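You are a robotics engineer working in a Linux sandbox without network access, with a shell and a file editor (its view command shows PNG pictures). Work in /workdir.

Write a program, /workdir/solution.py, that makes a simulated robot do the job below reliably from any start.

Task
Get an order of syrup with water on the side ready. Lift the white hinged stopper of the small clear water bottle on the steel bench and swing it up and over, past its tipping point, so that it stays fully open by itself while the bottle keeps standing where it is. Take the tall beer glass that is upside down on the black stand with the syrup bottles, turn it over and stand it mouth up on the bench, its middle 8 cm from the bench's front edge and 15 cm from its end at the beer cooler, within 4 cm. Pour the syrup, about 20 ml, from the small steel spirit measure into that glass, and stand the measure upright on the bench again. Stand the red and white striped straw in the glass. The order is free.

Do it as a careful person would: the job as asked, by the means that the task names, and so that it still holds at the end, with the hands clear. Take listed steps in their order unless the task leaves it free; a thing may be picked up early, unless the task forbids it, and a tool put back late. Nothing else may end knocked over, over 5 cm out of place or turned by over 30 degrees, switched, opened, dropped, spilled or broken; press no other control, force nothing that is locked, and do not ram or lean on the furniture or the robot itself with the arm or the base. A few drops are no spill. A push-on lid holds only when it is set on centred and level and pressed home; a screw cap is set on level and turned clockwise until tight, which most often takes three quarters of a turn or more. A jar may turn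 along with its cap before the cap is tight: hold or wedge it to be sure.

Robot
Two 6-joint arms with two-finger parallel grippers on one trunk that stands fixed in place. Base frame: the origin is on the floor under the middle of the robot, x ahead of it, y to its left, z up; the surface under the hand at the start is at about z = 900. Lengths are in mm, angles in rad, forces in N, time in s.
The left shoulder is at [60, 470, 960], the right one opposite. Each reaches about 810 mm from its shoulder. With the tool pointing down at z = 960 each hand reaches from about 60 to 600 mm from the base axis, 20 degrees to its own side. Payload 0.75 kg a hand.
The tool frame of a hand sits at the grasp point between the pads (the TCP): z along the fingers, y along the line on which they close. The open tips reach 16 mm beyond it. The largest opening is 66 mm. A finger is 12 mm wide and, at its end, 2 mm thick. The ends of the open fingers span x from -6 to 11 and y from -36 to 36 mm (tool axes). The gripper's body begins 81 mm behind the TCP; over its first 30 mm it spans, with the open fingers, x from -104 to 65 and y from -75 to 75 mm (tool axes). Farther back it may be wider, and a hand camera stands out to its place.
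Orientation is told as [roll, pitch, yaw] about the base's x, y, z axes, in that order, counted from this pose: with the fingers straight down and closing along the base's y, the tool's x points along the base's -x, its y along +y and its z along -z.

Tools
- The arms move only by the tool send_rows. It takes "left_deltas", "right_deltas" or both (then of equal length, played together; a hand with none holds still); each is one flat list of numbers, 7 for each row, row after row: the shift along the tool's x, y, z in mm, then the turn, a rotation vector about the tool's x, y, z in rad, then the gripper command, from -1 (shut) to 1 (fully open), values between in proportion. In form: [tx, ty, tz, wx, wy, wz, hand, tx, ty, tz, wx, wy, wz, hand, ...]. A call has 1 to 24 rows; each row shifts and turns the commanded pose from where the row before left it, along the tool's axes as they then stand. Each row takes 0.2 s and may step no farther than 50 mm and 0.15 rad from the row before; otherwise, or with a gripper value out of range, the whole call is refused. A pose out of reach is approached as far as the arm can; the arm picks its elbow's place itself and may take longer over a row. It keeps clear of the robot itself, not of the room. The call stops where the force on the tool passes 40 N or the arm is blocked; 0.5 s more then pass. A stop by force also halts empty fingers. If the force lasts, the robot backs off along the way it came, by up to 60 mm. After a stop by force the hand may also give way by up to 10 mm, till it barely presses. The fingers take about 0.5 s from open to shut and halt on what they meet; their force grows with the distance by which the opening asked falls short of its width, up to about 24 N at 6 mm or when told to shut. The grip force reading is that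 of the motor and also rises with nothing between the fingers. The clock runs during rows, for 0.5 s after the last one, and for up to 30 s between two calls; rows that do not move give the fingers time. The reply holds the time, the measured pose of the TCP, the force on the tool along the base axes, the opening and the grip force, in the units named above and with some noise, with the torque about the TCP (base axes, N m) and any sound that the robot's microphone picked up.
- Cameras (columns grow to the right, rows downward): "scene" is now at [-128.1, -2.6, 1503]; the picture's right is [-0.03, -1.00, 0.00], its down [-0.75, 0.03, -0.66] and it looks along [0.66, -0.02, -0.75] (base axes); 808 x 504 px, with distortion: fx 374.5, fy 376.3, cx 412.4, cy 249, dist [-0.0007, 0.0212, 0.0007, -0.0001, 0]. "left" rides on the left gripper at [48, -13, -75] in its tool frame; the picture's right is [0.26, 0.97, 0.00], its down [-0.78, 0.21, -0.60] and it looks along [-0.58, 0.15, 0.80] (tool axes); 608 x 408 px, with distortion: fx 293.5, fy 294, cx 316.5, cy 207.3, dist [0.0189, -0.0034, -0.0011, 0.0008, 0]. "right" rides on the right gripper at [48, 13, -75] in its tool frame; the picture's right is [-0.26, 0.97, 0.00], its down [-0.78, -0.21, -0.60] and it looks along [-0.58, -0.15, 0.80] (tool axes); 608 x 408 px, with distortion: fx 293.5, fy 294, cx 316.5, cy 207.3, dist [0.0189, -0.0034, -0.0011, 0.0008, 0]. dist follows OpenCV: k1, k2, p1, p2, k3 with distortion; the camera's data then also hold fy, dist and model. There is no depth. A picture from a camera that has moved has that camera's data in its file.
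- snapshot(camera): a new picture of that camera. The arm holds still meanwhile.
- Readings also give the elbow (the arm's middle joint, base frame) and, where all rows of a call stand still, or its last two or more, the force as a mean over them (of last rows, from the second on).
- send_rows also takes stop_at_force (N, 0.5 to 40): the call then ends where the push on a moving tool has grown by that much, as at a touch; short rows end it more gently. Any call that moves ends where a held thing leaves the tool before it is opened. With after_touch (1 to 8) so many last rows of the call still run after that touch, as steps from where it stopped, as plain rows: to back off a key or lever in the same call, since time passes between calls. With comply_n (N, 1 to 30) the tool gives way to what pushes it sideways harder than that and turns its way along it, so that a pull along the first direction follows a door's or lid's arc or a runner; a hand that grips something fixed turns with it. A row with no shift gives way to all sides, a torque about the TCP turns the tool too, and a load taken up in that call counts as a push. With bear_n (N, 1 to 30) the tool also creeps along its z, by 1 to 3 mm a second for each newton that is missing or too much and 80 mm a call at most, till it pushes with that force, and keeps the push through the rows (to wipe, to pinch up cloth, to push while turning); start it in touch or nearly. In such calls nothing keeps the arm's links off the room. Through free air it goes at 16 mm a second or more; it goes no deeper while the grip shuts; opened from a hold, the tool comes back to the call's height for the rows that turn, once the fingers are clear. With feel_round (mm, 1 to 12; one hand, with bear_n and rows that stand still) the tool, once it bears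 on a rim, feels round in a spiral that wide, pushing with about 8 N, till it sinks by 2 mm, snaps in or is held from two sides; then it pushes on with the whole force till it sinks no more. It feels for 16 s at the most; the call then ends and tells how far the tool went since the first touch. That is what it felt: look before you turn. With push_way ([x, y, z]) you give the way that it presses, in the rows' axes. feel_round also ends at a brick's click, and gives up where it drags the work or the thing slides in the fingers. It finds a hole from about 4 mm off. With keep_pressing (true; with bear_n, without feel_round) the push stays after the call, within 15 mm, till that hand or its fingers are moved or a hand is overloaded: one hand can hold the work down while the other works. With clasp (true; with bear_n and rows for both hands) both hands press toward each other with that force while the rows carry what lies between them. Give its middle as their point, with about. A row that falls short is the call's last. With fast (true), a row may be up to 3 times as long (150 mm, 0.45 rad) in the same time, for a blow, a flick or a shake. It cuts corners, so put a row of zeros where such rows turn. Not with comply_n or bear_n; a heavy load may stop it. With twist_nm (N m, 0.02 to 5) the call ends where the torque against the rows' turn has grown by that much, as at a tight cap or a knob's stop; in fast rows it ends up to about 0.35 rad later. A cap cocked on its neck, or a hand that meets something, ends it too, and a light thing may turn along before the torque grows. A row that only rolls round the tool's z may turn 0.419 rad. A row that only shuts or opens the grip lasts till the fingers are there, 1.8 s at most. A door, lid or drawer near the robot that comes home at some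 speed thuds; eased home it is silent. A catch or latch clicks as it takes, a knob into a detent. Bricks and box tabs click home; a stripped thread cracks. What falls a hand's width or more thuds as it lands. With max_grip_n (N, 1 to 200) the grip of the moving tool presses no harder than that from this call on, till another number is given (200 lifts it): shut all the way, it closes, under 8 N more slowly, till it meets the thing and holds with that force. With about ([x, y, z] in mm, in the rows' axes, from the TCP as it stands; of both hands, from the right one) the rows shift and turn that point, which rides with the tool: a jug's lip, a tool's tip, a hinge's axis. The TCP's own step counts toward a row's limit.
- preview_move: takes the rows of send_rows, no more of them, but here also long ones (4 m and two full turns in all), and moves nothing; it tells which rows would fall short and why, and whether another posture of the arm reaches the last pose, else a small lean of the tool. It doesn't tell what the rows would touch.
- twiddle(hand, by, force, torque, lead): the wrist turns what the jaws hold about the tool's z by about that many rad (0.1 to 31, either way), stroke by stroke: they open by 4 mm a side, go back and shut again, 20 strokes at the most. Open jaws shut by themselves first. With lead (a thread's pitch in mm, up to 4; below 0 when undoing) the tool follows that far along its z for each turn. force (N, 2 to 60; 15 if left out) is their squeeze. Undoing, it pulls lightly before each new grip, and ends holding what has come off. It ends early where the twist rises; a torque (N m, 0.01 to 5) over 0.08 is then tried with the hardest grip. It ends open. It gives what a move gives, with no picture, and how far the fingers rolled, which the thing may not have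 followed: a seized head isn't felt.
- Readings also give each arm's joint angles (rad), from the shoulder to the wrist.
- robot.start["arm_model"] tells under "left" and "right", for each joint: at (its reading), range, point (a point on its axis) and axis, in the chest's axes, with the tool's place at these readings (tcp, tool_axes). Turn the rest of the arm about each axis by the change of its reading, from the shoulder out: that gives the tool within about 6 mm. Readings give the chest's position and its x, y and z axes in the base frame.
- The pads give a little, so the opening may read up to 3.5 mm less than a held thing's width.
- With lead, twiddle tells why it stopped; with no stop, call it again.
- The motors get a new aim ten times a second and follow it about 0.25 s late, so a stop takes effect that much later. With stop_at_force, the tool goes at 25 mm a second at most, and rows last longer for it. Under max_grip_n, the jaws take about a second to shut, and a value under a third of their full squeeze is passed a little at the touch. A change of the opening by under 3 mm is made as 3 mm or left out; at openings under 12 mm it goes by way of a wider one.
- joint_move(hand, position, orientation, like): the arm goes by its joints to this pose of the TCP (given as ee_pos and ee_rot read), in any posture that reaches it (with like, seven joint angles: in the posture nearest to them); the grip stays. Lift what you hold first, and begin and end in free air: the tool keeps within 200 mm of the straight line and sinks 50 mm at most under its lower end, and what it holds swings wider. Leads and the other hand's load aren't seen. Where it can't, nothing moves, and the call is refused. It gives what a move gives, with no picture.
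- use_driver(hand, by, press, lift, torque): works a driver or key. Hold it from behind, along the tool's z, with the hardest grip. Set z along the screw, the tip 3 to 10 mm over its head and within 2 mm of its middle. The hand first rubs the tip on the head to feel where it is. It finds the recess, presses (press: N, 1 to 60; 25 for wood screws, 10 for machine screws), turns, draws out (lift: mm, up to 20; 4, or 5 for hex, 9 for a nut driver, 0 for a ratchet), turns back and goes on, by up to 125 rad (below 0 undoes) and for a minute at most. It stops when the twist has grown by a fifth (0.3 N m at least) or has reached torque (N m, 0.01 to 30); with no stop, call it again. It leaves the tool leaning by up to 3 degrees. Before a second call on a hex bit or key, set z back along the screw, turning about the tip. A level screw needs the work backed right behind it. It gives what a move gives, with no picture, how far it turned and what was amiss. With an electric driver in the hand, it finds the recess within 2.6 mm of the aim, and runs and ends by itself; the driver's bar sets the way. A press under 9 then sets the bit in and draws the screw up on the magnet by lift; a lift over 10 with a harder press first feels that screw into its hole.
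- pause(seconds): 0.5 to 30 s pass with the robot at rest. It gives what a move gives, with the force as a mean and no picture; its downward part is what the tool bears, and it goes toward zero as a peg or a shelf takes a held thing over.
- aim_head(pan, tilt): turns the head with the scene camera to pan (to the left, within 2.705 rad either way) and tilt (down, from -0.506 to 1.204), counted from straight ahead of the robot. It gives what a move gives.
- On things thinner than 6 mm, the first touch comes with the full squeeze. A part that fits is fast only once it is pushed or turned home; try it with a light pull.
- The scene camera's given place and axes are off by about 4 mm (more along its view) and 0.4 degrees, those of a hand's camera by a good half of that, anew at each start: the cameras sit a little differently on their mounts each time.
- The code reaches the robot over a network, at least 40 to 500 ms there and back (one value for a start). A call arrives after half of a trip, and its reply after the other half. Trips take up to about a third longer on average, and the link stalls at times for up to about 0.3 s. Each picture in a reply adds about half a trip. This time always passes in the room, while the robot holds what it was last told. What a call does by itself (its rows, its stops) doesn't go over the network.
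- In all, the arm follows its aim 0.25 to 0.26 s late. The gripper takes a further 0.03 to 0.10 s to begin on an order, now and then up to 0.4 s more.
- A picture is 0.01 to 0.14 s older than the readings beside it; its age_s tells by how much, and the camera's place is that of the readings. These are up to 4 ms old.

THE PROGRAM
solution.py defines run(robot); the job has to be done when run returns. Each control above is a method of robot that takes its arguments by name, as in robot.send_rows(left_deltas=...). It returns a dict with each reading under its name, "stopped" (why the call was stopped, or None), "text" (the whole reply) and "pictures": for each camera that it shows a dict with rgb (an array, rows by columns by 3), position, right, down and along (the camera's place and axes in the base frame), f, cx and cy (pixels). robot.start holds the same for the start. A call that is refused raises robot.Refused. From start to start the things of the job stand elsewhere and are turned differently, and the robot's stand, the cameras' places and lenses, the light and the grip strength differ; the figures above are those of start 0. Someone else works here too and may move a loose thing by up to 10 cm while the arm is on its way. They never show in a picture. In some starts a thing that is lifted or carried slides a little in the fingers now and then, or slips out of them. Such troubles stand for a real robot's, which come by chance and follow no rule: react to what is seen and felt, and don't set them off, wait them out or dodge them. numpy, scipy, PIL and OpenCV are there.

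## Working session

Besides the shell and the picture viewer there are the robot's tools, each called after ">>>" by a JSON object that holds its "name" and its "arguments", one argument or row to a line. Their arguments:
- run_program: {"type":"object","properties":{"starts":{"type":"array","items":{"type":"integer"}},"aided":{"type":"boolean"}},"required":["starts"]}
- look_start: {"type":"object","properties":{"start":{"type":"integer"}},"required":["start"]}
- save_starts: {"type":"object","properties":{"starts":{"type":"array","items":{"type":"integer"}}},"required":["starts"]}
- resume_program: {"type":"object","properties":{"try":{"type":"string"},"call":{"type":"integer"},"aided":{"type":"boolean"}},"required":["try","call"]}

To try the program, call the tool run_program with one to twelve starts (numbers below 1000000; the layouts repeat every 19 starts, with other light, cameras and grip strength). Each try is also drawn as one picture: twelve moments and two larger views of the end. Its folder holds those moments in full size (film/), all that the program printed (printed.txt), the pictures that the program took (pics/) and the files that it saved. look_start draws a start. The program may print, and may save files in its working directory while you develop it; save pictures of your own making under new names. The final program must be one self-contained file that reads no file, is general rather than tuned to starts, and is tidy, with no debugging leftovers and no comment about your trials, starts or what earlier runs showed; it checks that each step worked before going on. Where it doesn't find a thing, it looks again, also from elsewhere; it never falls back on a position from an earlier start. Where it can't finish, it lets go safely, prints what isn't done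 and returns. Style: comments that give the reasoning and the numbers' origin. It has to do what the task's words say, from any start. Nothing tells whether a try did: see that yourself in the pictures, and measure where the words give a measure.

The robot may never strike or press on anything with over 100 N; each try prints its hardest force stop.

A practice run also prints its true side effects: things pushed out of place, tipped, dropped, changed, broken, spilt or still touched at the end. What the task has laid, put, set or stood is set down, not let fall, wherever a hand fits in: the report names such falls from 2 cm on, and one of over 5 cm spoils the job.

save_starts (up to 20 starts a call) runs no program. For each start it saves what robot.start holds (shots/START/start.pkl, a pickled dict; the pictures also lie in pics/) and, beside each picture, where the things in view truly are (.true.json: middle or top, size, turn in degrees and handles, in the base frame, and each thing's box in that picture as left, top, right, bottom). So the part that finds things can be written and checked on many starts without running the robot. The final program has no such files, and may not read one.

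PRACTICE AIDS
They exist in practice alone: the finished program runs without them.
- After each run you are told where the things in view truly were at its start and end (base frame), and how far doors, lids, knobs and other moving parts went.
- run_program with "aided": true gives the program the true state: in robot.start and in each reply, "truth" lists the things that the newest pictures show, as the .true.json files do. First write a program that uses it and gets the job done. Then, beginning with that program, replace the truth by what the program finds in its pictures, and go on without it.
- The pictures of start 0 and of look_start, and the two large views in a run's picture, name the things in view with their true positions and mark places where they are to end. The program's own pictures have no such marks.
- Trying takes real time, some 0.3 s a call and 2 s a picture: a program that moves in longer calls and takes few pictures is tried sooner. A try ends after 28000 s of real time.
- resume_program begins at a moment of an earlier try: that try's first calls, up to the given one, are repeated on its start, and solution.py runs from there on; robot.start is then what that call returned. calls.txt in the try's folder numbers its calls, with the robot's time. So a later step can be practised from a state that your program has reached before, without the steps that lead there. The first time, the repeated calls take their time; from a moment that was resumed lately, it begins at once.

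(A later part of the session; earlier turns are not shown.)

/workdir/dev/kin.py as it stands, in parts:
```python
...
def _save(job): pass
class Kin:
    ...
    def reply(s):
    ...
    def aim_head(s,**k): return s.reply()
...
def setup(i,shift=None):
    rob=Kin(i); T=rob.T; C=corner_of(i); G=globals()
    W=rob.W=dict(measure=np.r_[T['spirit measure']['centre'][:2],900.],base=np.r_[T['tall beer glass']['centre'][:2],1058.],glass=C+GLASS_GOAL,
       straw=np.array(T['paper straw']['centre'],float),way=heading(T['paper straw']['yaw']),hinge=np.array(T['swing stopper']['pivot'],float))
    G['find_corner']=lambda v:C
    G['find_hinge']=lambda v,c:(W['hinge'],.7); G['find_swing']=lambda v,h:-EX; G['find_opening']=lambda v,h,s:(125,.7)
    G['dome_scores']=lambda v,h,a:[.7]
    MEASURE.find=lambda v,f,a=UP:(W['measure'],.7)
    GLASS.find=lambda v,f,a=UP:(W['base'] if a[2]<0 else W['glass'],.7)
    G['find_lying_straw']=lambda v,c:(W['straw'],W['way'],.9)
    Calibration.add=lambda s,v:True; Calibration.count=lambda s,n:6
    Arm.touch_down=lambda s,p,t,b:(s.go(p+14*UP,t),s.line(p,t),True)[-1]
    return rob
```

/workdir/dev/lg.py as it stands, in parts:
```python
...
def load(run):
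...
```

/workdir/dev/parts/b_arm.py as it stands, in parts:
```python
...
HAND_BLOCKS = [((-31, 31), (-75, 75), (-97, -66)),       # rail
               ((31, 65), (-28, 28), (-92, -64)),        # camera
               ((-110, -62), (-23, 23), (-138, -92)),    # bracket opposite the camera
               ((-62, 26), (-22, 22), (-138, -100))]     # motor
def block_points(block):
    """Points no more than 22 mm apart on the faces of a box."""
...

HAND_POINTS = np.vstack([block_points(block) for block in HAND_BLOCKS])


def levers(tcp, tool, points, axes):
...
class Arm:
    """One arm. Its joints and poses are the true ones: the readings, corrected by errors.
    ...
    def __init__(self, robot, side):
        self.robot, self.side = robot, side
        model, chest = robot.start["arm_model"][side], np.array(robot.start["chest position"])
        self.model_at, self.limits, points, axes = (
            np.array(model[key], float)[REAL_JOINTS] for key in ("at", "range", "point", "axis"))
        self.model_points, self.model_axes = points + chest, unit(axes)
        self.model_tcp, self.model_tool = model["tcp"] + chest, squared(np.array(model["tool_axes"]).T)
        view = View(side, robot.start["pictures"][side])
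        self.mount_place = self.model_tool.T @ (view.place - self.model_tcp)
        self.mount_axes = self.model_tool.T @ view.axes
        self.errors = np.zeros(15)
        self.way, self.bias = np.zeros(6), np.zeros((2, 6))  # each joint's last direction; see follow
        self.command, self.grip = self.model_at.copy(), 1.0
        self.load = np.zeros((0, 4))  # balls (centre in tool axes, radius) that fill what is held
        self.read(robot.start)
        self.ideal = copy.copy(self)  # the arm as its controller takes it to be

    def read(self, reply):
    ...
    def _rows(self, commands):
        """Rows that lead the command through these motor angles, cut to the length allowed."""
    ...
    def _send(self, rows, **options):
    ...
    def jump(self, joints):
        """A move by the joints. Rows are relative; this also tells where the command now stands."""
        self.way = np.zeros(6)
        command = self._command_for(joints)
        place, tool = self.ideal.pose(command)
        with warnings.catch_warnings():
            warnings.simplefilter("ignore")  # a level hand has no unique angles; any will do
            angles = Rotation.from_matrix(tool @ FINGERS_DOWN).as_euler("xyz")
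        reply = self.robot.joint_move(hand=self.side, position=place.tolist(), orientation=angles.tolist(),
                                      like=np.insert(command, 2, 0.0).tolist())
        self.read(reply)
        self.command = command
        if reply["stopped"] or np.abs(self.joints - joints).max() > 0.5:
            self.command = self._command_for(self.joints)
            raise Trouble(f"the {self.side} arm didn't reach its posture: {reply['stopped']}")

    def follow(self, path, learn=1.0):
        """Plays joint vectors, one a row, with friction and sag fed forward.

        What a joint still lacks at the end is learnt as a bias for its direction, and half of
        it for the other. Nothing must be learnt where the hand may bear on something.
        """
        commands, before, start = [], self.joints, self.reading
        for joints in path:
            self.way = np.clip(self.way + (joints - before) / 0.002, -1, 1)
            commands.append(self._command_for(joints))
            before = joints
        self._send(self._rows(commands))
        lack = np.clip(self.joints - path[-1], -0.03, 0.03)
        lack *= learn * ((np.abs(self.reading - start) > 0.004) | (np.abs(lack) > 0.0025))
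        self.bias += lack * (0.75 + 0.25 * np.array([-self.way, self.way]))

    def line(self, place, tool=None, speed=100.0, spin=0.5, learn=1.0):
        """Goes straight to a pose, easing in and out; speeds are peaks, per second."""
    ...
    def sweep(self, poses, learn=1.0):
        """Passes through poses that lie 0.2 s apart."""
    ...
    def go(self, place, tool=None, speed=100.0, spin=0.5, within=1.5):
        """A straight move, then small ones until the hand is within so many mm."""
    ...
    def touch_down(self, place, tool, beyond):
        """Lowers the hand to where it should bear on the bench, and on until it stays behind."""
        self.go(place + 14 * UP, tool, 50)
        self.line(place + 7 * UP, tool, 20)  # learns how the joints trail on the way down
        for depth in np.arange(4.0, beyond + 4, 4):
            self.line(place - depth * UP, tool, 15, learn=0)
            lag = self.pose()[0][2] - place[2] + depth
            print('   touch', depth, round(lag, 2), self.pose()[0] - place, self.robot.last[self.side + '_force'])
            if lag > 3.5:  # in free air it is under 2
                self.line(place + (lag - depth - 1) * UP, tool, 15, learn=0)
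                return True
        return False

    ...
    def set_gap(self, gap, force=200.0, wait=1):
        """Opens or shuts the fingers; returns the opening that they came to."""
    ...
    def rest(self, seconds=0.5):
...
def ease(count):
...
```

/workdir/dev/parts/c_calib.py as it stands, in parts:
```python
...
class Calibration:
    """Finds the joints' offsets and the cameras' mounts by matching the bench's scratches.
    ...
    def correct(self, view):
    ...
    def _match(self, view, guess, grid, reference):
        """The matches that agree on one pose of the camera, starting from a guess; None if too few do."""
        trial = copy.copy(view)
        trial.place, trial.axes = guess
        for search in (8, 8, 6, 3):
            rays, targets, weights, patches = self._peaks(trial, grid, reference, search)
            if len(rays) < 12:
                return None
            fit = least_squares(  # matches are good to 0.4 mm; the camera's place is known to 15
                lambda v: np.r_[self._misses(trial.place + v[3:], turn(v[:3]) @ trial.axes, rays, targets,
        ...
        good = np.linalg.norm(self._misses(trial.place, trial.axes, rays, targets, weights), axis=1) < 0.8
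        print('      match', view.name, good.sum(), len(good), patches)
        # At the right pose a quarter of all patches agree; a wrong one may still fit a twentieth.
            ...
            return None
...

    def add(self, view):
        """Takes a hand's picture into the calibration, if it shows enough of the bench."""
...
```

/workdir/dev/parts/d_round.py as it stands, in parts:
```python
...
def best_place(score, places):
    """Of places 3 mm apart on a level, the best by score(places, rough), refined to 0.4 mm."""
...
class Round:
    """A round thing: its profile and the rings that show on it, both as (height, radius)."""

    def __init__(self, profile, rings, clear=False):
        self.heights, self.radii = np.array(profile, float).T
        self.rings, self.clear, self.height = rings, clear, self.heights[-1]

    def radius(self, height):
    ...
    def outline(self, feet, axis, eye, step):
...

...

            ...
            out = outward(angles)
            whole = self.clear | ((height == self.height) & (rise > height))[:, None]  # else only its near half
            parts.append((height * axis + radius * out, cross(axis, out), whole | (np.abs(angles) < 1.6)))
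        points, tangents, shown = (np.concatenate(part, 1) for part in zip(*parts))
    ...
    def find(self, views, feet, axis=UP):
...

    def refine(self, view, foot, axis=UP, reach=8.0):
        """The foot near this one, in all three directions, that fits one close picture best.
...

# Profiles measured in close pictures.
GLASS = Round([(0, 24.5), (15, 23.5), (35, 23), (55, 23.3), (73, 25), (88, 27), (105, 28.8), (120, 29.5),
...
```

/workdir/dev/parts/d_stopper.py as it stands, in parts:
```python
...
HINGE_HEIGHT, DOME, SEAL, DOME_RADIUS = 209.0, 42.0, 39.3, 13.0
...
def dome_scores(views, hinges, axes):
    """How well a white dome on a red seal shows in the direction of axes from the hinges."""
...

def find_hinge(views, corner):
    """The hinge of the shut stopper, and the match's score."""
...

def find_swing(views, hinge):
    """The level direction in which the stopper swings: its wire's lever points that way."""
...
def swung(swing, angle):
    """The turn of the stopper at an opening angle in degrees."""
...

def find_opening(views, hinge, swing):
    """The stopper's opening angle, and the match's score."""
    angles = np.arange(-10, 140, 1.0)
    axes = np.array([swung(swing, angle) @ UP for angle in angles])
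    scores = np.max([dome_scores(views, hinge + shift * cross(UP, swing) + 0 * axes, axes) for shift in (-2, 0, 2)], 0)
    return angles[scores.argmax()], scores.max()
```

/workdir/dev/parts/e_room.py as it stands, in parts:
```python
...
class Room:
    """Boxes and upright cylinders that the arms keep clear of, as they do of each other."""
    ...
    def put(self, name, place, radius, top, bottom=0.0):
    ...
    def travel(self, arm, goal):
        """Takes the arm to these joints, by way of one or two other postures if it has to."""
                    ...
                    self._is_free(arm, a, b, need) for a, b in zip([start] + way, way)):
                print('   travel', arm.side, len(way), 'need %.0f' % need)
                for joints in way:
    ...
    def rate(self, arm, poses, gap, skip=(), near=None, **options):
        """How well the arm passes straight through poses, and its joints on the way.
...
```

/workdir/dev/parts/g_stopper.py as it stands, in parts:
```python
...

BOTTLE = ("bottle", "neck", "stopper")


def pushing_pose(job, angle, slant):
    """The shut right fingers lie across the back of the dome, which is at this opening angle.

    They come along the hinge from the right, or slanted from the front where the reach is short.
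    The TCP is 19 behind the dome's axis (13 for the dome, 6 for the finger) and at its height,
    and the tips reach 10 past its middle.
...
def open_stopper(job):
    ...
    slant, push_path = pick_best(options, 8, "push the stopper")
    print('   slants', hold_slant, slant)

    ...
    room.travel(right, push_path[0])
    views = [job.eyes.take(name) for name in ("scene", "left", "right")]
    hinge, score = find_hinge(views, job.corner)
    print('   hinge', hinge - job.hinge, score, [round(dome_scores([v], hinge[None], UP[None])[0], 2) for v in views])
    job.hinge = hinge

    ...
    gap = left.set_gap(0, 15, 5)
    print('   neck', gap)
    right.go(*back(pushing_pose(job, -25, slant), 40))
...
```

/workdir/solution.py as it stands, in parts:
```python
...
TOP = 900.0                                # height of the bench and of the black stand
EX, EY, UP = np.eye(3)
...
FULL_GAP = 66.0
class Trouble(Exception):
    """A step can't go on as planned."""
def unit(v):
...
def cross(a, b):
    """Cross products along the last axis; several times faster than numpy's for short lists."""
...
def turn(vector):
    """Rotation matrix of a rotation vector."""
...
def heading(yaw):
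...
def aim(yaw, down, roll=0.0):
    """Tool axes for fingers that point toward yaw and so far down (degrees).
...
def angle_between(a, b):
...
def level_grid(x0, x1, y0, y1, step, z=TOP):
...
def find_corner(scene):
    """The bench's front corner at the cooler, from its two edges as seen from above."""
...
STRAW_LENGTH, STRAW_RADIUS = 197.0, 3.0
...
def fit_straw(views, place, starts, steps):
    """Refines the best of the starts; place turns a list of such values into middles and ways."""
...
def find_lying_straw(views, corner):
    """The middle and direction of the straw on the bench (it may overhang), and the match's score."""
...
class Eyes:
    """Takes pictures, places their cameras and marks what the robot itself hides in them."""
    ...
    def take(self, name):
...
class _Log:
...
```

View /workdir/pics/a.png

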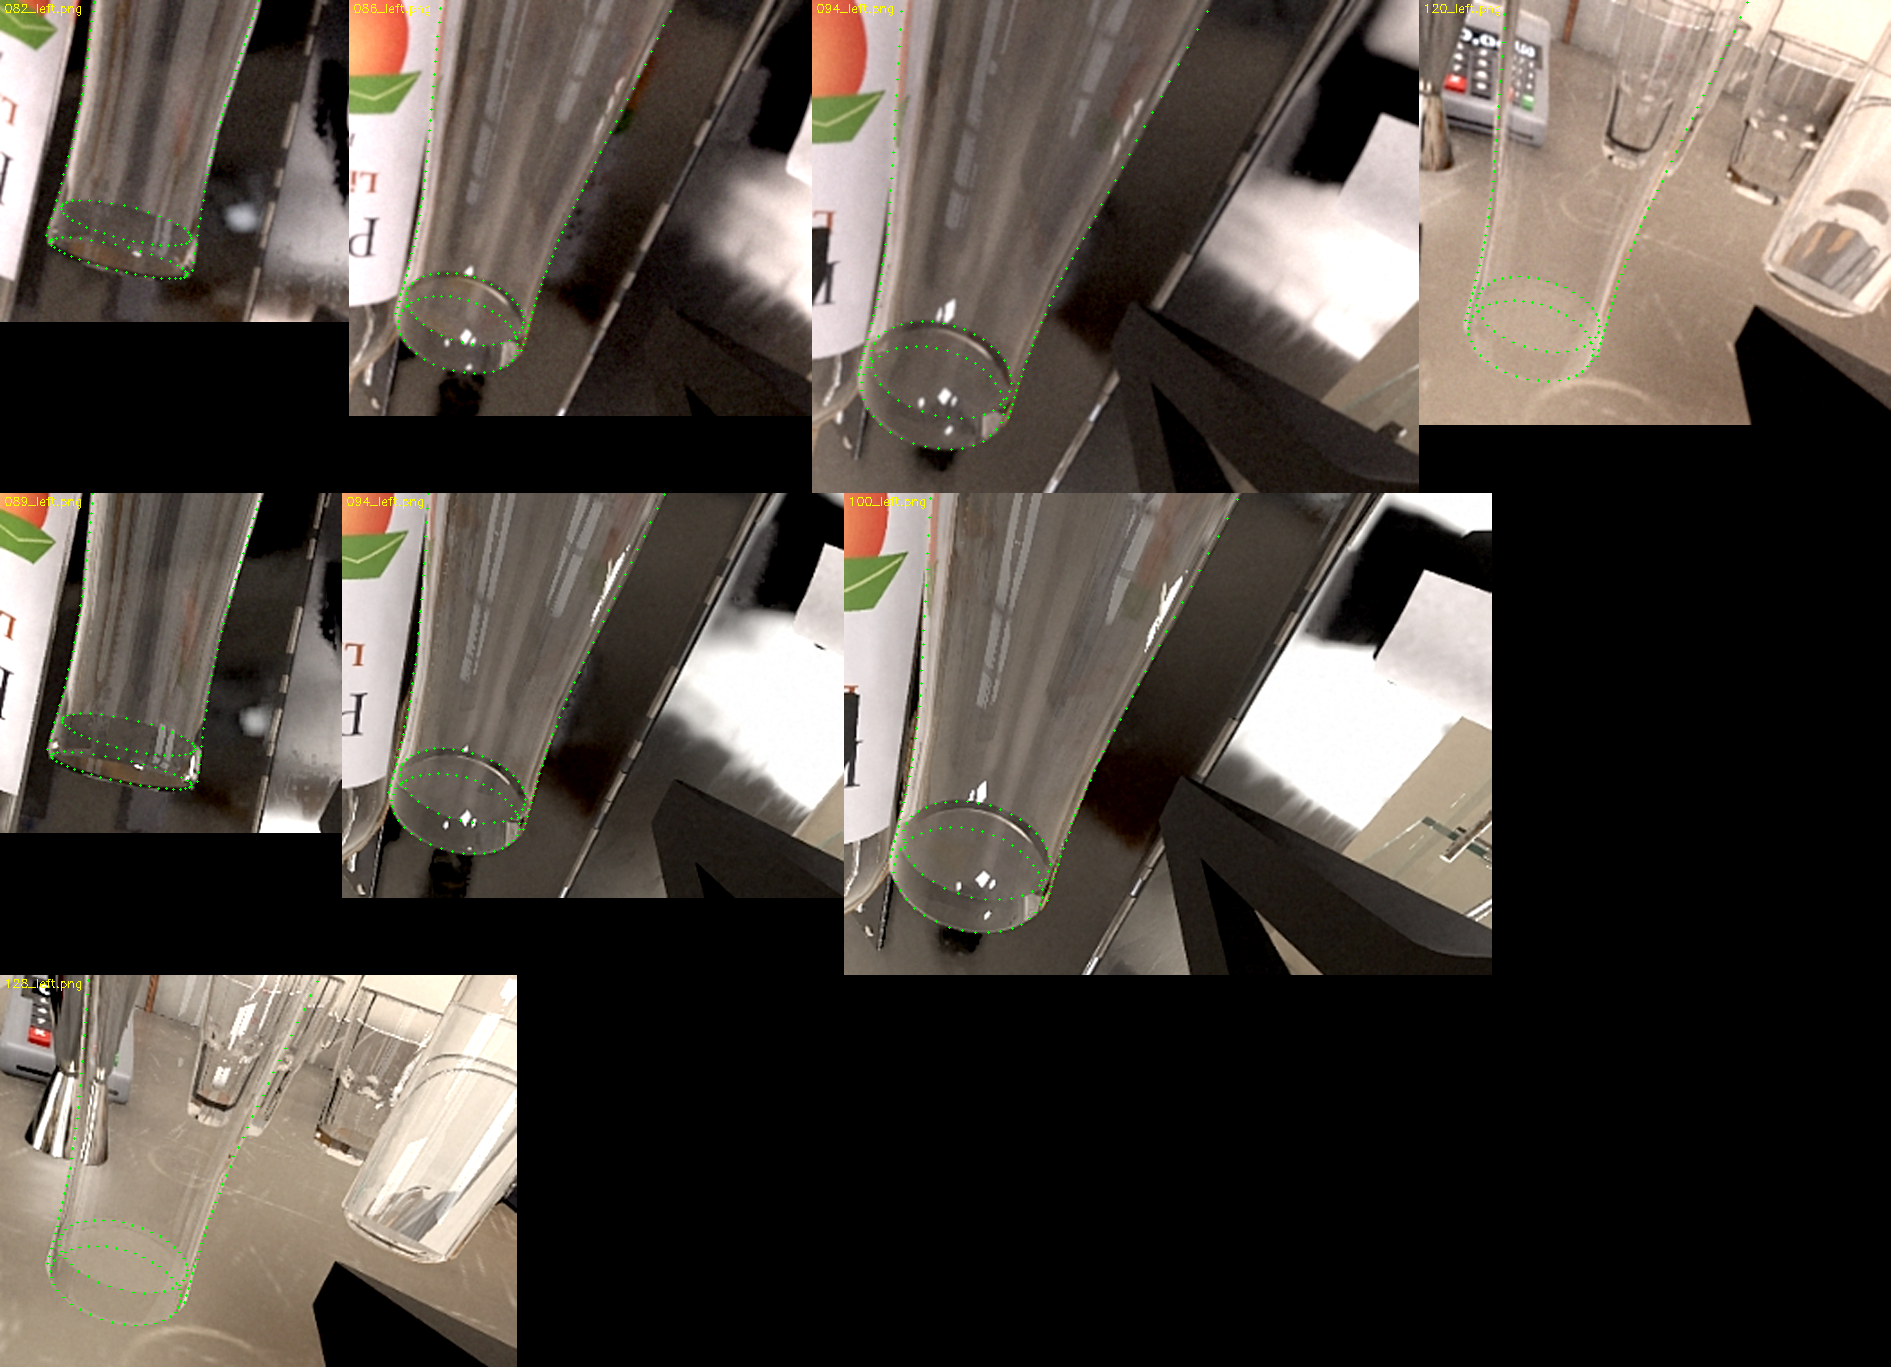

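```bash
cd /workdir/dev; python3 - <<'E'
import re
p='parts/d_round.py'; s=open(p).read()
s=s.replace("def __init__(self, profile, rings, clear=False):","def __init__(self, profile, rings):").replace("self.rings, self.clear, self.height = rings, clear, self.heights[-1]","self.rings, self.height = rings, self.heights[-1]")
s=s.replace("""            whole = self.clear | ((height == self.height) & (rise > height))[:, None]  # else only its near half
            parts.append((height * axis + radius * out, cross(axis, out), whole | (np.abs(angles) < 1.6)))""",
"""            whole = rise > height if height else rise < 0  # from behind, only its near half shows
            parts.append((height * axis + radius * out, cross(axis, out), whole[:, None] | (np.abs(angles) < 1.6)))""")
a=s.index("# Profiles measured")
s=s[:a]+'''# Measured in close pictures. The rings are the foot, the glass's floor, and the mouth.
GLASS = Round([(0, 25.3), (15, 24.3), (35, 23.3), (55, 23.7), (73, 25.3), (88, 26.8), (105, 28.4), (120, 29.5),
               (140, 29), (158, 27.5)], rings=[(0, 24), (12, 22.6), (158, 27.5)])
MEASURE = Round([(0, 19.5), (38, 9.5), (88, 21)], rings=[(0, 19.5), (88, 21)])
'''
s=s.replace('''    def refine(self''','''    def load(self, foot, axis):
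        """Points on the thing, as balls, from its foot and axis in tool axes."""
        heights = np.linspace(0, self.height, int(self.height / 20) + 1)
        out = unit(cross(axis, EY))
        return np.array([[*(foot + h * axis + self.radius(h) * (turn(axis * angle) @ out)), 0]
                         for h in heights for angle in np.arange(8) * np.pi / 4])

    def refine(self''')
open(p,'w').write(s)

p='parts/d_stopper.py'; s=open(p).read()
a=s.index("def find_hinge"); b=s.index("def find_swing")
s=s[:a]+'''def find_hinge(views, places, axis=UP):
    """The hinge among these places, for a stopper that points along axis, and the match's score."""
    return best_place(lambda hinges, _: dome_scores(views, hinges, axis + 0 * hinges), places)


'''+s[b:]
a=s.index("def find_opening")
s=s[:a]+'''def find_opening(views, hinge, swing):
    """The stopper's opening angle, its hinge and the match's score. The bottle may have crept a little."""
    angles = np.arange(-10, 140, 2.0)
    axes = np.array([swung(swing, angle) @ UP for angle in angles])
    hinges = hinge + level_grid(-9, 10, -6, 7, 1.5, 0.0).reshape(-1, 3)
    # Near the shut position a shift looks like a turn, so the smaller shift is preferred.
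    scores = np.array([dome_scores(views, place + 0 * axes, axes) - 0.003 * np.linalg.norm(place - hinge)
                       for place in hinges])
    i, j = np.unravel_index(scores.argmax(), scores.shape)
    return angles[j], hinges[i], scores[i, j]
'''
open(p,'w').write(s)

p='parts/b_arm.py'; s=open(p).read()
s=s.replace("""        self.load = np.zeros((0, 4))  # balls (centre in tool axes, radius) that fill what is held
""","""        self.load = NO_LOAD  # balls (centre in tool axes, radius) that fill what is held
        self.trail = []      # the joints passed since the fingers last took something
""")
s=s.replace("HAND_POINTS = np.vstack([block_points(block) for block in HAND_BLOCKS])\n","HAND_POINTS = np.vstack([block_points(block) for block in HAND_BLOCKS])\nNO_LOAD = np.zeros((0, 4))\n")
s=s.replace("""        self.command = command
        if reply["stopped"] or""","""        self.command = command
        self.trail.append(joints)
        if reply["stopped"] or""")
s=s.replace("""        self._send(self._rows(commands))
        lack""","""        self._send(self._rows(commands))
        self.trail += path[5:-1:6] + path[-1:]
        lack""")
s=s.replace("""            print('   touch', depth, round(lag, 2), self.pose()[0] - place, self.robot.last[self.side + '_force'])
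""","""            print('   touch', depth, round(lag, 2), self.pose()[0] - place, self.robot.last[self.side + '_force'])  #D
""")
open(p,'w').write(s)
p='parts/c_calib.py'; s=open(p).read()
s=s.replace("print('      match', view.name, good.sum(), len(good), patches)","print('      match', view.name, good.sum(), len(good), patches)  #D")
open(p,'w').write(s)
p='parts/e_room.py'; s=open(p).read()
s=s.replace("print('   travel', arm.side, len(way), 'need %.0f' % need)","print('      travel', arm.side, len(way), 'need %.0f' % need)  #D")
open(p,'w').write(s)
E
cat > build.py <<'E'
# usage: build.py [--final] [dev-tail.py ...]  -> writes /workdir/solution.py
import glob,sys
args=sys.argv[1:]
src=''.join(open(f).read() for f in sorted(glob.glob('/workdir/dev/parts/*.py')))
if '--final' in args:
    args.remove('--final'); src=''.join(l for l in src.splitlines(True) if not l.rstrip().endswith('#D'))
for f in args: src+='\n\n'+open(f).read()
open('/workdir/solution.py','w').write(src)
compile(src,'solution','exec'); print(len(src.splitlines()),'lines')
E
cat > parts/f_job.py <<'E'


# --- The job -------------------------------------------------------------------------------

# Poses for calibrating, as (place from the bench's corner, yaw, down, roll): they all show the
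# bare front of the bench, and between them every joint swings by a radian or so.
SURVEY = {
    "left": [((-80, -20, 210), -70, 40, -75), ((130, -30, 260), -100, 40, -105), ((100, -110, 200), -100, 40, -15),
             ((0, -150, 220), -50, 75, 60), ((-10, -120, 230), -20, 80, 0), ((-70, -180, 230), -40, 20, 165)],
    "right": [((20, -730, 170), 40, 30, -135), ((130, -560, 260), 100, 20, 105), ((60, -520, 200), 30, 85, 0),
              ((-20, -460, 220), -20, 50, 0), ((-60, -420, 170), 40, 40, -75)],
}
# Where an idle hand waits: off the bench, and out of the scene camera's line of sight.
PARKING = {"left": ((200, 330, 1130), -10, 45, 0), "right": ((280, -440, 1130), 10, 45, 0)}
BOTTLE = ("bottle", "neck", "stopper")
# Scores from which a match counts as a sighting: between what the things score and their look-alikes.
SIGHTED = {"dome": 0.45, "measure": 0.42, "glass": 0.25, "straw": 0.55}


def around(place, reach):
    return place + level_grid(-reach, reach + 1, -reach, reach + 1, 3.0, 0.0).reshape(-1, 3)


def yaw_of(way):
    return np.degrees(np.arctan2(way[1], way[0]))


def back(pose, distance):
    """A pose drawn back along its fingers."""
    return pose[0] - distance * pose[1][:, 2], pose[1]


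def raised(pose, height):
    return pose[0] + height * UP, pose[1]


def pick_best(options, need, what):
    """Of options that begin with their merit, the best without it."""
    merit, *rest = max(options, key=lambda option: option[0], default=(-np.inf,))
    print('   plan', what, 'merit %.1f' % merit)  #D
    if merit < need:
        raise Trouble(f"there is no clear way to {what}")
    return rest


class Job:
    """The arms, the cameras and the room, and where the things were seen last."""

    def __init__(self, robot):
        self.robot = robot
        self.arms = {side: Arm(robot, side) for side in ("left", "right")}
        self.left, self.right = self.arms["left"], self.arms["right"]
        self.eyes = Eyes(robot, self.arms)
        self.corner = self.room = self.hinge = self.swing = self.measure = self.glass = None
        self.opening, self.glass_axis, self.poured = 0.0, -UP, False

    def survey(self):
        self.robot.aim_head(pan=0.1, tilt=0.8)
        views = self.look("scene")
        self.map_room(views, 15)
        self.eyes.calibration = calibration = Calibration(self.arms, views[0], self.corner)
        for side, arm in self.arms.items():
            arm.jump(arm.joints)
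            for place, *angles in SURVEY[side]:
                postures = [j for j in arm.postures(self.corner + place, aim(*angles)) if j[4] > 0.3]
                if postures:
                    self.room.travel(arm, postures[0])
                    views += self.look(side)
                    calibration.add(views[-1])
        self.map_room([calibration.correct(view) for view in views], 0)

    def map_room(self, views, margin):
        self.corner = find_corner(views[0])
        self.room = Room(self.corner, self.arms)
        self.hinge, score = find_hinge(views, self.bench_places(HINGE_HEIGHT))
        self.swing = find_swing(views, self.hinge)
        self.measure, score2 = MEASURE.find(views, self.bench_places())
        self.glass, score3 = GLASS.find(views[:1], self.stand_places(), -UP)
        print('map', self.corner, self.hinge, round(score, 2), self.swing, self.measure, round(score2, 2), self.glass, round(score3, 2))  #D
        self.mark(margin)

    def mark(self, margin=0):
        """Enters the loose things in the room. The bottle's sizes are measured in pictures."""
        self.room.put("bottle", self.hinge, 35 + margin, 165)
        self.room.put("neck", self.hinge, 24 + margin, 266)
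        dome = self.hinge + DOME * swung(self.swing, self.opening) @ UP
        self.room.put("stopper", dome, 20, dome[2] - TOP + 20, dome[2] - TOP - 20)
        self.room.put("measure", self.measure, 21 + margin, MEASURE.height)
        self.room.put("glass", self.glass, 30 + margin, GLASS.height)

    def bench_places(self, height=0.0):
        return self.corner + level_grid(10, 380, -650, -10, 3.0, height).reshape(-1, 3)

    def stand_places(self):
        return self.corner + level_grid(235, 400, 85, 230, 3.0, GLASS.height).reshape(-1, 3)

    def look(self, *cameras):
        return [self.eyes.take(name) for name in cameras]

    def look_at(self, arm, target, distance=190.0):
        """Pictures of a place from the scene camera, and from a hand's, which looks steeply down at it."""
        options, toward = [], yaw_of(target - arm.model_points[1])
        for turned in (0, -20, 20, -40, 40):
            for down, roll in ((70, 0), (35, 180), (50, 0)):
                tool = aim(toward + turned, down, roll)
                # The picture is clear of the fingers 18 degrees off their direction.
                place = target - tool @ (arm.mount_place + distance * unit(np.array([-0.33, 0.0, 1.0])))
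                merit, path = self.room.rate(arm, [(place, tool)], arm.gap)
                if path:
                    options.append((merit - 4 * np.abs(path[0] - arm.joints).max() - 10 * (down == 50), path[0]))
        self.room.travel(arm, *pick_best(options, 0, f"look at {np.round(target)}"))
        return self.look("scene", arm.side)

    def reach(self, arm, place, tool):
        merit, path = self.room.rate(arm, [(place, tool)], arm.gap)
        if merit < 3:
            raise Trouble(f"the {arm.side} arm can't get to {np.round(place)}")
        self.room.travel(arm, path[0])

    def park(self, arm):
        place, *angles = PARKING[arm.side]
        self.reach(arm, np.array(place, float), aim(*angles))
E
cat > parts/i_syrup.py <<'E'


# --- The syrup -----------------------------------------------------------------------------

WAIST = 38.0          # the measure is held by its waist, where it can't slide up or down
MEASURE_PITCH = 36.0  # any flatter, and the hand's camera would touch the bench
MEASURE_GAP = 54.0    # the fingers' opening on the way in: 6 a side beyond the measure's rim


def upright(tool, axis):
    """The tool axes nearest to these at which a held thing's axis points up."""
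    now = tool @ axis
    return turn(unit(cross(now, UP) + 1e-12) * np.radians(angle_between(now, UP))) @ tool


def measure_grasps(job, foot, yaws=range(-120, 61, 10)):
    """Ways to take the measure and lift it over the glass, as (merit, pose, joints before it)."""
    options, skip = [], ("measure", "bench", "other arm")
    for yaw in yaws:
        grasp = foot + WAIST * UP, aim(yaw, MEASURE_PITCH)
        merit, path = job.room.rate(job.left, [back(grasp, 75), grasp], MEASURE_GAP, skip, load=NO_LOAD)
        if merit > 0:
            lift = job.room.rate(job.left, [grasp, raised(grasp, 175)], 25, skip, path[-1], load=NO_LOAD)[0]
            options.append((min(merit, lift), grasp, path[0]))
    return options


def take_measure(job):
    """Returns the pose at which it was taken, and its foot and axis in tool axes."""
    arm = job.left
    (_, tool), start = pick_best(measure_grasps(job, job.measure), 8, "take the measure")
    job.room.travel(arm, start)
    views = job.look("scene", "left")
    foot, score = MEASURE.find(views, job.bench_places())
    print('   measure', foot - job.measure, round(score, 2), MEASURE.refine(views[1], foot))  #D
    job.measure = foot
    arm.set_gap(MEASURE_GAP)
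    arm.go(*back((foot + WAIST * UP, tool), 50), speed=50)
    near, score = MEASURE.refine(job.look("left")[0], foot)
    print('   measure near', near - foot, round(score, 2))  #D
    grasp = near + WAIST * UP, tool
    arm.go(*grasp, speed=35, within=2)
    gap = arm.set_gap(0, wait=4)
    place, tool = arm.pose()
    foot, axis = tool.T @ (near - place) * [1, 0, 1], tool.T @ UP
    print('   measure gap', gap, tool.T @ (place - grasp[0]), job.robot.T.get('spirit measure'))  #D
    arm.load, arm.trail = MEASURE.load(foot, axis), []
    arm.line(*raised((place, tool), 25), 40)
    job.look("left")  #D
    return (place, tool), foot, axis


def put_measure(job, pose):
    arm = job.left
    arm.touch_down(*pose, 16)
    arm.set_gap(MEASURE_GAP, wait=3)
    arm.load = NO_LOAD
    arm.line(*back(arm.pose(), 75), 50)
    views = job.look("scene", "left")
    foot, score = MEASURE.find(views, job.bench_places())
    print('   measure put', foot - pose[0], round(score, 2), job.robot.T.get('spirit measure'))  #D
    job.measure = foot
    job.mark()


def make_room(job):
    """Moves the measure if the hand couldn't get at it once the glass stands in its place."""
    arm, room = job.left, job.room
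    room.put("glass's place", job.corner + GLASS_GOAL, 32, GLASS.height)
    try:
        merit = max((option[0] for option in measure_grasps(job, job.measure)), default=0)
        print('   measure merit', merit)  #D
        if merit >= 14:
            return
        spots = [job.corner + [x, y, 0] for x, y in ((185, -85), (150, -60), (215, -70), (60, -50))]
        spots = [(max((option[0] for option in measure_grasps(job, spot)), default=0), spot) for spot in spots]
    finally:
        del room.posts["glass's place"]
    spot, = pick_best(spots, 14, "a free place for the measure")
    taken, foot, axis = take_measure(job)
    options = []
    for yaw in range(-100, 21, 20):
        tool = upright(aim(yaw, MEASURE_PITCH), axis)
        pose = spot - tool @ foot, tool
        merit, _ = room.rate(arm, [arm.pose(), raised(pose, 25), pose, back(pose, 75)], MEASURE_GAP,
                             ("measure", "bench"), arm.joints)
        options.append((merit - angle_between(tool[:, 1], taken[1][:, 1]) / 30, pose))
    pose, = pick_best(options, 5, "put the measure aside")
    arm.line(*raised(pose, 25), 80)
    put_measure(job, pose)


def pouring_poses(job, foot, axis, yaw, side, tilts):
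    """The hand's poses at these tilts, for pouring at side degrees from the fingers' direction.

    The lip stays 8 short of the glass's middle, and sinks as soon as the measure's foot and the
    fingers have swung clear of the rim.
    """
    way, level = heading(yaw + side), upright(aim(yaw, MEASURE_PITCH), axis)
    lip = foot + level.T @ (MEASURE.height * UP + MEASURE.radii[-1] * way)
    poses = []
    for tilt in tilts:
        tool = turn(cross(UP, way) * np.radians(tilt)) @ level
        height = GLASS.height + np.interp(tilt, [0, 15, 30, 45, 65], [104, 102, 66, 38, 20])
        poses.append((job.glass + height * UP - 8 * way - tool @ lip, tool))
    return poses


def pour_syrup(job):
    arm, room = job.left, job.room
    views = job.look_at(arm, job.glass + 120 * UP)
    print('   glass', GLASS.find(views, around(job.glass, 15)), GLASS.find(views, job.bench_places()), job.glass)  #D
    job.look_at(arm, job.measure + 70 * UP, 170)  #D
    taken, foot, axis = take_measure(job)
    _save(job)  #D
    lifted, options = raised(taken, 175), []
    for yaw, side in ((-10, 45), (-30, 45), (-50, 45), (10, 45), (-50, -45), (-70, -45), (-90, -45)):
        poses = pouring_poses(job, foot, axis, yaw, side, range(0, 121, 15))
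        merit, path = room.rate(arm, [arm.pose(), lifted] + poses, arm.gap, ("measure", "bench"), arm.joints, load=NO_LOAD)
        options.append((merit - angle_between(poses[0][1][:, 1], taken[1][:, 1]) / 40, yaw, side))
    yaw, side = pick_best(options, 3, "pour")
    print('   pour', yaw, side)  #D
    over = pouring_poses(job, foot, axis, yaw, side, [0])[0]
    arm.line(*lifted, 70)
    arm.go(*over, speed=80, within=2)
    job.look("scene", "left")  #D
    for a, b, n in ((0, 30, 12), (30, 50, 8), (50, 70, 8), (70, 115, 14)):  #D
        poses = pouring_poses(job, foot, axis, yaw, side, a + (b - a) * ease(n))  #D
        arm.sweep(poses)  #D
        job.look("scene", "left")  #D
        print('   tilt', b, arm.pose()[0] - poses[-1][0], job.robot.T.get('spirit measure'))  #D
    arm.rest(3)
    arm.sweep(pouring_poses(job, foot, axis, yaw, side, 115 - 115 * ease(30)))
    job.poured = True
    arm.line(*lifted, 100)
    arm.line(*raised(taken, 25), 80)
    put_measure(job, taken)
    job.look_at(arm, job.measure + 70 * UP, 170)  #D
    views = job.look_at(arm, job.glass + 120 * UP)
    print('   glass', GLASS.find(views, around(job.glass, 15)), GLASS.find(views, job.bench_places()), job.glass)  #D
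    job.park(arm)
E
cat > parts/j_straw.py <<'E'


# --- The straw -----------------------------------------------------------------------------

STRAW_GRIP = 20.0  # from its end; in the glass it will stand out by 50
STRAW_GAP = 30.0
GLASS_FLOOR = 12.0


def straw_grasp(middle, way, lean):
    """The pose with the fingertips on the bench, astride the straw, whose long part points along way."""
    tool = aim(yaw_of(way), 90 - lean)
    spot = middle - (STRAW_LENGTH / 2 - STRAW_GRIP) * way
    lowest = [10 if lean > 0 else -4 if lean < 0 else 3, 0, 16]  # that corner of the fingertips
    return np.r_[spot[:2], TOP] - tool @ lowest, tool


def inserting_poses(job, end, way, yaw, depths):
    """The hand's poses for the straw's end at these depths under the rim; end and way are in tool axes.

    The straw passes through the middle of the mouth. It enters at a slant, which spares the arm
    60 of its reach, and straightens so that its end stays within 9 of the glass's axis.
    """
    poses = []
    for depth in depths:
        slant = min(np.radians(20), np.arctan2(9, depth))
        tool = aim(yaw, np.degrees(np.arctan2(way[2], -way[0]) - slant), 180)
        tip = job.glass + (GLASS.height - depth) * UP + max(depth, 0) * np.tan(slant) * heading(yaw)
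        poses.append((tip - tool @ end, tool))
    return poses


def insertion(job, arm, end, way, gap):
    """The best heading for putting the straw in, as (merit, yaw, joints over the glass)."""
    options = [(-np.inf, None, None)]
    toward = yaw_of(job.glass - arm.model_points[1])
    for yaw in toward + np.array([-25, -15, -35, 15, 25, 35]):
        poses = inserting_poses(job, end, way, yaw, [-25, 0, 25, 60, 100, GLASS.height - GLASS_FLOOR])
        merit, path = job.room.rate(arm, poses + [back(poses[-1], 60)], gap, ("other arm",), load=NO_LOAD)
        if path:  # a nearly straight elbow trails and sags more
            options.append((merit - 30 * max(0.0, 0.9 - np.min(path, 0)[2]), yaw, path[0]))
    return max(options, key=lambda option: option[0])


def held_straw(arm, views, end, way):
    """The far end and the direction of the straw in tool axes, as the pictures show them."""
    tcp, tool = arm.pose()
    pivot = end - (end[0] - 3) / way[0] * way  # where it passes between the fingertips
    length = np.linalg.norm(end - pivot)

    def place(values):
        ways = np.array([turn(np.radians([0, lean, aside])) @ way for _, lean, aside in values])
        return tcp + (pivot + (length + values[:, :1] - STRAW_LENGTH / 2) * ways) @ tool.T, ways @ tool.T

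    starts = [(slide, lean, aside) for slide in (-20, 0, 10) for lean in range(-40, 41, 2) for aside in (-2, 0, 2)]
    middle, way, score = fit_straw(views, place, starts, [5, 1, 1])
    return tool.T @ (middle + STRAW_LENGTH / 2 * way - tcp), tool.T @ way, score


def find_standing_straw(views, glass):
    """The middle and direction of a straw that stands in the glass, and the match's score."""
    def place(values):
        feet, tops = (v / np.maximum(1, np.linalg.norm(v, axis=1, keepdims=True) / reach)
                      for v, reach in ((values[:, :2], 21), (values[:, 2:], 26)))
        ways = unit(np.c_[tops - feet, np.full(len(values), GLASS.height - GLASS_FLOOR)])
        return glass + np.c_[feet, np.full(len(values), GLASS_FLOOR)] + STRAW_LENGTH / 2 * ways, ways

    feet = [(0, 0)] + [radius * heading(yaw)[:2] for radius in (10, 19) for yaw in range(0, 360, 30)]
    return fit_straw(views, place, [(*foot, *23 * heading(yaw)[:2]) for foot in feet for yaw in range(0, 360, 10)], [3] * 4)


def stand_straw(job):
    room = job.room
    middle, way, score = find_lying_straw(job.look("scene"), job.corner)
    print('   straw', middle, way, round(score, 2), job.robot.T.get('paper straw'))  #D
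    options = []
    for arm in (job.right, job.left):
        for lean in (0, 15, -15):
            place, tool = straw_grasp(middle, way, lean)
            later = insertion(job, arm, tool.T @ (middle + STRAW_LENGTH / 2 * way - place), tool.T @ way, STRAW_GAP)[0]
            for sign in (1, -1):
                grasp = straw_grasp(middle, sign * way, lean)
                merit, path = room.rate(arm, [raised(grasp, 60), grasp], STRAW_GAP, ("bench", "other arm"))
                overhang = max(0.0, job.corner[0] + 12 - grasp[0][0])
                options.append((min(merit, later + 8) - abs(lean) / 5 - overhang, arm, sign * way, lean, path))
    arm, long_way, lean, path = pick_best(options, 0, "take the straw")
    print('   straw plan', arm.side, long_way, lean)  #D
    room.travel(arm, path[0])
    views = job.look("scene", arm.side)
    now, way, score = find_lying_straw(views, job.corner)
    print('   straw again', now - middle, way, round(score, 2), find_lying_straw(views[1:], job.corner))  #D
    middle, way = now, way * np.sign(way @ long_way)
    arm.set_gap(STRAW_GAP)
    arm.touch_down(*straw_grasp(middle, way, lean), 8)
    job.look(arm.side)  #D
    gap = arm.set_gap(0, 8, 5)
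    place, tool = arm.pose()
    end, way = tool.T @ (middle + STRAW_LENGTH / 2 * way - place) * [1, 0, 1], unit(tool.T @ way * [1, 0, 1])
    arm.load = np.array([[*(end - along * way), STRAW_RADIUS] for along in np.linspace(0, STRAW_LENGTH, 14)])
    arm.trail = []
    arm.line(*raised((place, tool), 60), 60)
    print('   straw gap', gap, arm.gap, end, way, held_straw(arm, job.look("scene", arm.side), end, way), job.robot.T.get('paper straw'))  #D
    _save(job)  #D
    yaw, start = pick_best([insertion(job, arm, end, way, STRAW_GAP)], 0, "put the straw in")
    room.travel(arm, start)
    end, way, score = held_straw(arm, job.look("scene", arm.side), end, way)
    print('   straw held', yaw, end, way, round(score, 2), job.robot.T.get('paper straw'))  #D
    arm.go(*inserting_poses(job, end, way, yaw, [-20])[0], speed=40, within=2)
    job.look("scene", arm.side)  #D
    arm.sweep(inserting_poses(job, end, way, yaw, -20 + (GLASS.height - GLASS_FLOOR + 20 - 5) * ease(28)))
    job.look("scene", arm.side)  #D
    print('   straw in', job.robot.T.get('paper straw'))  #D
    arm.set_gap(STRAW_GAP, wait=4)
    arm.load = NO_LOAD
    arm.line(*back(arm.pose(), 60), 50)
    views = job.look("scene", arm.side)
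    print('   straw stands', find_standing_straw(views, job.glass), job.robot.T.get('paper straw'))  #D
    room.put("straw", job.glass, 45, 215)
    job.park(arm)
    print('   straw stands', find_standing_straw(job.look("scene"), job.glass))  #D
E
python3 - <<'E'
p='parts/g_stopper.py'; s=open(p).read()
s=s.replace('BOTTLE = ("bottle", "neck", "stopper")\n\n\n','\n').replace("\n\n\n\ndef pushing","\n\ndef pushing")
s=s.replace('''    views = [job.eyes.take(name) for name in ("scene", "left", "right")]
    hinge, score = find_hinge(views, job.corner)
    print('   hinge', hinge - job.hinge, score, [round(dome_scores([v], hinge[None], UP[None])[0], 2) for v in views])
''','''    views = job.look("scene", "right")
    hinge, score = find_hinge(views, around(job.hinge, 120))
    print('   hinge', hinge - job.hinge, score, [round(dome_scores([v], hinge[None], UP[None])[0], 2) for v in views])  #D
''')
a=s.index('    views = [job.eyes.take(name) for name in ("scene", "left", "right")]\n    print(\'   opening')
s=s[:a]+'''    views = job.look("scene", "left", "right")
    job.opening, job.hinge, score = find_opening(views, job.hinge, job.swing)
    print('   opening', job.opening, job.hinge - hinge, round(score, 2), [find_opening([v], hinge, job.swing)[::2] for v in views], job.robot.T['swing stopper'])  #D
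    job.mark()
    job.park(right)
'''
s=s.replace("print('   slants', hold_slant, slant)","print('   slants', hold_slant, slant)  #D").replace("print('   neck', gap)","print('   neck', gap)  #D")
open(p,'w').write(s)
E
cat > parts/h_glass.py <<'E'


# --- The glass -----------------------------------------------------------------------------

GLASS_GOAL = np.array([80.0, -150.0, 0.0])  # from the bench's corner
GLASS_GRIP = 58.0  # from its base: there it is slim and straight, and near its centre of mass
GLASS_GAP = 60.0


def stand_glass(job):
    arm, room = job.left, job.room
    make_room(job)
    tool = aim(50, 35)
    job.reach(arm, job.glass - 38 * UP - 110 * tool[:, 2], tool)
    views = job.look("left")
    base, score = GLASS.find(views, job.stand_places(), -UP)
    print('   first look', base - job.glass, round(score, 2))  #D
    options = []
    for yaw in range(10, 41, 5):
        grasp = base - GLASS_GRIP * UP, aim(yaw, -4)
        merit, path = room.rate(arm, [back(grasp, 90), grasp, raised(grasp, 20), raised(back(grasp, 110), 20)],
                                GLASS_GAP, ("glass",))
        options.append((merit, grasp[1], path))
    tool, path = pick_best(options, 2, "take the glass")
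    room.travel(arm, path[0])
    arm.set_gap(GLASS_GAP)
    arm.go(*back((base - GLASS_GRIP * UP, tool), 60), within=1)
    near, score = GLASS.refine(job.look("left")[0], base, -UP)
    print('   second look', near - base, round(score, 2))  #D
    grasp = near - GLASS_GRIP * UP, tool
    arm.line(*back(grasp, 25), 35)
    arm.line(*grasp, 25)
    print('   at grasp', tool.T @ (arm.pose()[0] - grasp[0]))  #D
    gap = arm.set_gap(0, wait=4)
    place, tool = arm.pose()
    foot, axis = tool.T @ (near - place) * [1, 0, 1], tool.T @ -UP
    arm.load, arm.trail = GLASS.load(foot, axis), []
    del room.posts["glass"]
    arm.line(*raised(grasp, 20), 40)
    arm.line(*raised(back(grasp, 110), 25), 80)
    print('   gap', gap, arm.gap, job.robot.T.get('tall beer glass'))  #D
    job.look("left")  #D
    over = job.corner + [-10, -30, 170]
    room.travel(arm, room.rate(arm, [(over, aim(10, 0))], arm.gap, near=arm.joints)[1][0])
    goal = job.corner + GLASS_GOAL
    tool = upright(aim(0, 0, 180), axis)
    pose = goal - tool @ foot, tool
    job.reach(arm, over, aim(10, 0, 180))
    job.reach(arm, *raised(pose, 45))
    job.look("left")  #D
    print('   held', arm.gap, job.robot.T.get('tall beer glass'))  #D
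    arm.touch_down(*pose, 25)
    arm.set_gap(FULL_GAP, wait=3)
    arm.load = NO_LOAD
    arm.line(*back(arm.pose(), 90), 60)
    views = job.look("left", "scene")
    job.glass, score = GLASS.find(views, around(goal, 15))
    job.glass_axis = UP
    print('   placed', job.glass - goal, round(score, 2), job.robot.T.get('tall beer glass'))  #D
    job.mark()
E
cat > t3.py <<'E'
def run(robot):
    robot = _Log(robot)
    job = Job(robot); job.survey(); _save(job)
    robot.tag = 'stopper'; open_stopper(job); _save(job)
    robot.tag = 'glass'; stand_glass(job); _save(job)
    robot.tag = 'syrup'; pour_syrup(job); _save(job)
    robot.tag = 'straw'; stand_straw(job); _save(job)
E
python3 - <<'E'
s=open('kin.py').read()
a=s.index("    G['find_hinge']")
s=s[:a]+'''    G['find_hinge']=lambda v,c,a=UP:(W['hinge'],.7); G['find_swing']=lambda v,h:-EX; G['find_opening']=lambda v,h,s:(125,h,.7)
    G['dome_scores']=lambda v,h,a:[.7]
    def held():
        a=rob.A['left']; return a.pose(rob.q['left'])
    MEASURE.find=lambda v,f,a=UP:(W['measure'],.7); MEASURE.refine=lambda v,f,a=UP:(f,.7); GLASS.refine=MEASURE.refine
    GLASS.find=lambda v,f,a=UP:(W['base'] if a[2]<0 else W['glass'],.7)
    G['find_lying_straw']=lambda v,c:(W['straw'],W['way'],.9)
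    G['held_straw']=lambda a,v,e,w:(e,w,.9); G['find_standing_straw']=lambda v,g:(g,UP,.9)
    Calibration.add=lambda s,v:True; Calibration.count=lambda s,n:6
    def td(s,p,t,b):
        s.go(p+14*UP,t); s.line(p,t)
        if len(s.load)==40: W['measure']=np.r_[p[:2],TOP]
        return True
    Arm.touch_down=td
    return rob
'''
open('kin.py','w').write(s)
E
cat > k1.py <<'E'
from kin import *
for i in map(int,sys.argv[1:]):
    rob=setup(i); print('== start',i); t=time.time()
    try:
        job=Job(rob); job.survey(); open_stopper(job); stand_glass(job); pour_syrup(job); stand_straw(job); print('done',round(rob.t),rob.calls,'cpu',round(time.time()-t))
    except Trouble as e: print('TROUBLE',e)
E
(python3 k1.py 0 1 2 3 4 5 6 7 8 9 > /tmp/k1a.txt 2>&1 & python3 k1.py 10 11 12 13 14 15 16 17 18 > /tmp/k1b.txt 2>&1; wait); cat /tmp/k1a.txt /tmp/k1b.txt | grep -E 'start|plan|done|TROUBLE|Error|line|pour' | grep -v 'look at' | sed 's/   plan //; s/merit //' | tr '\n' ';' | sed 's/== /\n/g' | cut -c1-420
```

```text
start 0;hold the bottle 28.4;push the stopper 30.0;a free place for the measure 30.0;take the measure 11.8;put the measure aside 12.4;take the glass 6.4;take the measure 30.0;pour 22.5;   pour -90 -45;take the straw -6.5;TROUBLE there is no clear way to take the straw;
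start 1;hold the bottle 30.0;push the stopper 30.0;take the glass 6.4;take the measure 30.0;pour 22.3;   pour -90 -45;take the straw 19.4;   straw plan right [ 0.98 -0.19 -0.  ] 15;put the straw in 14.5;done 373 178 cpu 7;
start 2;hold the bottle 30.0;push the stopper 30.0;take the glass 6.4;take the measure 30.0;pour 22.3;   pour -90 -45;take the straw 19.4;   straw plan right [-0.21  0.98  0.  ] 15;put the straw in 14.4;done 372 179 cpu 7;
start 3;hold the bottle 30.0;push the stopper 28.0;take the glass 6.4;take the measure 22.2;pour 22.5;   pour -50 -45;take the straw 18.3;   straw plan right [ 0.99 -0.12  0.  ] 15;put the straw in 13.4;done 369 172 cpu 6;
start 4;hold the bottle 30.0;push the stopper 30.0;take the glass 6.4;take the measure 16.1;pour 22.3;   pour -90 -45;take the straw 11.0;   straw plan right [-0.98 -0.21 -0.  ] -15;put the straw in 6.0;done 374 181 cpu 7;
start 5;hold the bottle 30.0;push the stopper 30.0;a free place for the measure 30.0;take the measure 30.0;put the measure aside 28.7;take the glass 6.4;take the measure 30.0;pour 22.5;   pour -90 -45;take the straw 19.4;   straw plan right [-0.98  0.19 -0.  ] 15;put the straw in 14.4;done 397 196 cpu 10;
start 6;hold the bottle 30.0;push the stopper 30.0;take the glass 6.4;take the measure 19.9;pour 22.3;   pour -70 -45;take the straw 0.2;   straw plan right [0.99 0.14 0.  ] 15;put the straw in 14.5;done 380 181 cpu 6;
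start 7;hold the bottle 30.0;push the stopper 30.0;take the glass 6.4;take the measure 27.0;pour 22.0;   pour 10 45;take the straw 19.4;   straw plan right [ 0.97  0.22 -0.  ] 15;put the straw in 14.5;done 381 180 cpu 7;
start 8;hold the bottle 30.0;push the stopper 30.0;a free place for the measure 30.0;take the measure 30.0;put the measure aside 29.7;take the glass 6.4;take the measure 30.0;pour 22.5;   pour -90 -45;take the straw 1.7;   straw plan right [ 0.68  0.73 -0.  ] 15;put the straw in 14.4;done 392 194 cpu 8;
start 9;hold the bottle 30.0;push the stopper 30.0;a free place for the measure 30.0;take the measure 30.0;put the measure aside 29.3;take the glass 6.4;take the measure 30.0;pour 22.5;   pour -90 -45;take the straw 9.7;   straw plan right [ 0.78  0.63 -0.  ] 15;put the straw in 14.4;done 392 194 cpu 8;
start 10;hold the bottle 30.0;push the stopper 30.0;take the glass 6.4;take the measure 30.0;pour 22.5;   pour -90 -45;take the straw 19.4;   straw plan right [-0.1   0.99  0.  ] 15;put the straw in 14.4;done 368 179 cpu 6;
start 11;hold the bottle 30.0;push the stopper 26.0;take the glass 6.4;take the measure 24.7;pour 22.5;   pour -70 -45;take the straw 18.4;   straw plan right [ 0.78 -0.63  0.  ] 15;put the straw in 14.5;done 380 182 cpu 6;
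start 12;hold the bottle 30.0;push the stopper 30.0;take the glass 6.4;take the measure 30.0;pour 22.3;   pour -90 -45;take the straw 4.0;   straw plan right [ 0.88 -0.47 -0.  ] 15;put the straw in 14.4;done 376 180 cpu 7;
start 13;hold the bottle 30.0;push the stopper 26.0;take the glass 6.4;take the measure 30.0;pour 22.3;   pour -70 -45;take the straw 19.4;   straw plan right [ 0.54  0.84 -0.  ] 15;put the straw in 14.4;done 367 177 cpu 6;
start 14;hold the bottle 28.4;push the stopper 30.0;take the glass 6.4;take the measure 30.0;pour 22.5;   pour -70 -45;take the straw 18.1;   straw plan right [-0.96 -0.28  0.  ] 0;put the straw in 10.1;done 369 174 cpu 7;
start 15;hold the bottle 30.0;push the stopper 30.0;a free place for the measure 30.0;take the measure 30.0;put the measure aside 29.7;take the glass 6.4;take the measure 30.0;pour 22.5;   pour -90 -45;take the straw 19.4;   straw plan right [0.24 0.97 0.  ] 15;put the straw in 14.4;done 399 197 cpu 9;
start 16;hold the bottle 30.0;push the stopper 30.0;a free place for the measure 30.0;take the measure 29.1;put the measure aside 28.8;take the glass 6.4;take the measure 30.0;pour 22.5;   pour -90 -45;take the straw 19.4;   straw plan right [ 0. -1.  0.] 15;put the straw in 14.5;done 407 199 cpu 9;
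start 17;hold the bottle 30.0;push the stopper 30.0;a free place for the measure 30.0;take the measure 30.0;put the measure aside 29.7;take the glass 6.4;take the measure 30.0;pour 22.5;   pour -90 -45;take the straw 19.4;   straw plan right [-0.99  0.12 -0.  ] 15;put the straw in 14.4;done 397 196 cpu 9;
start 18;hold the bottle 30.0;push the stopper 26.0;take the glass 6.4;take the measure 15.2;pour 20.5;   pour -50 -45;take the straw -4.2;TROUBLE there is no clear way to take the straw;
```

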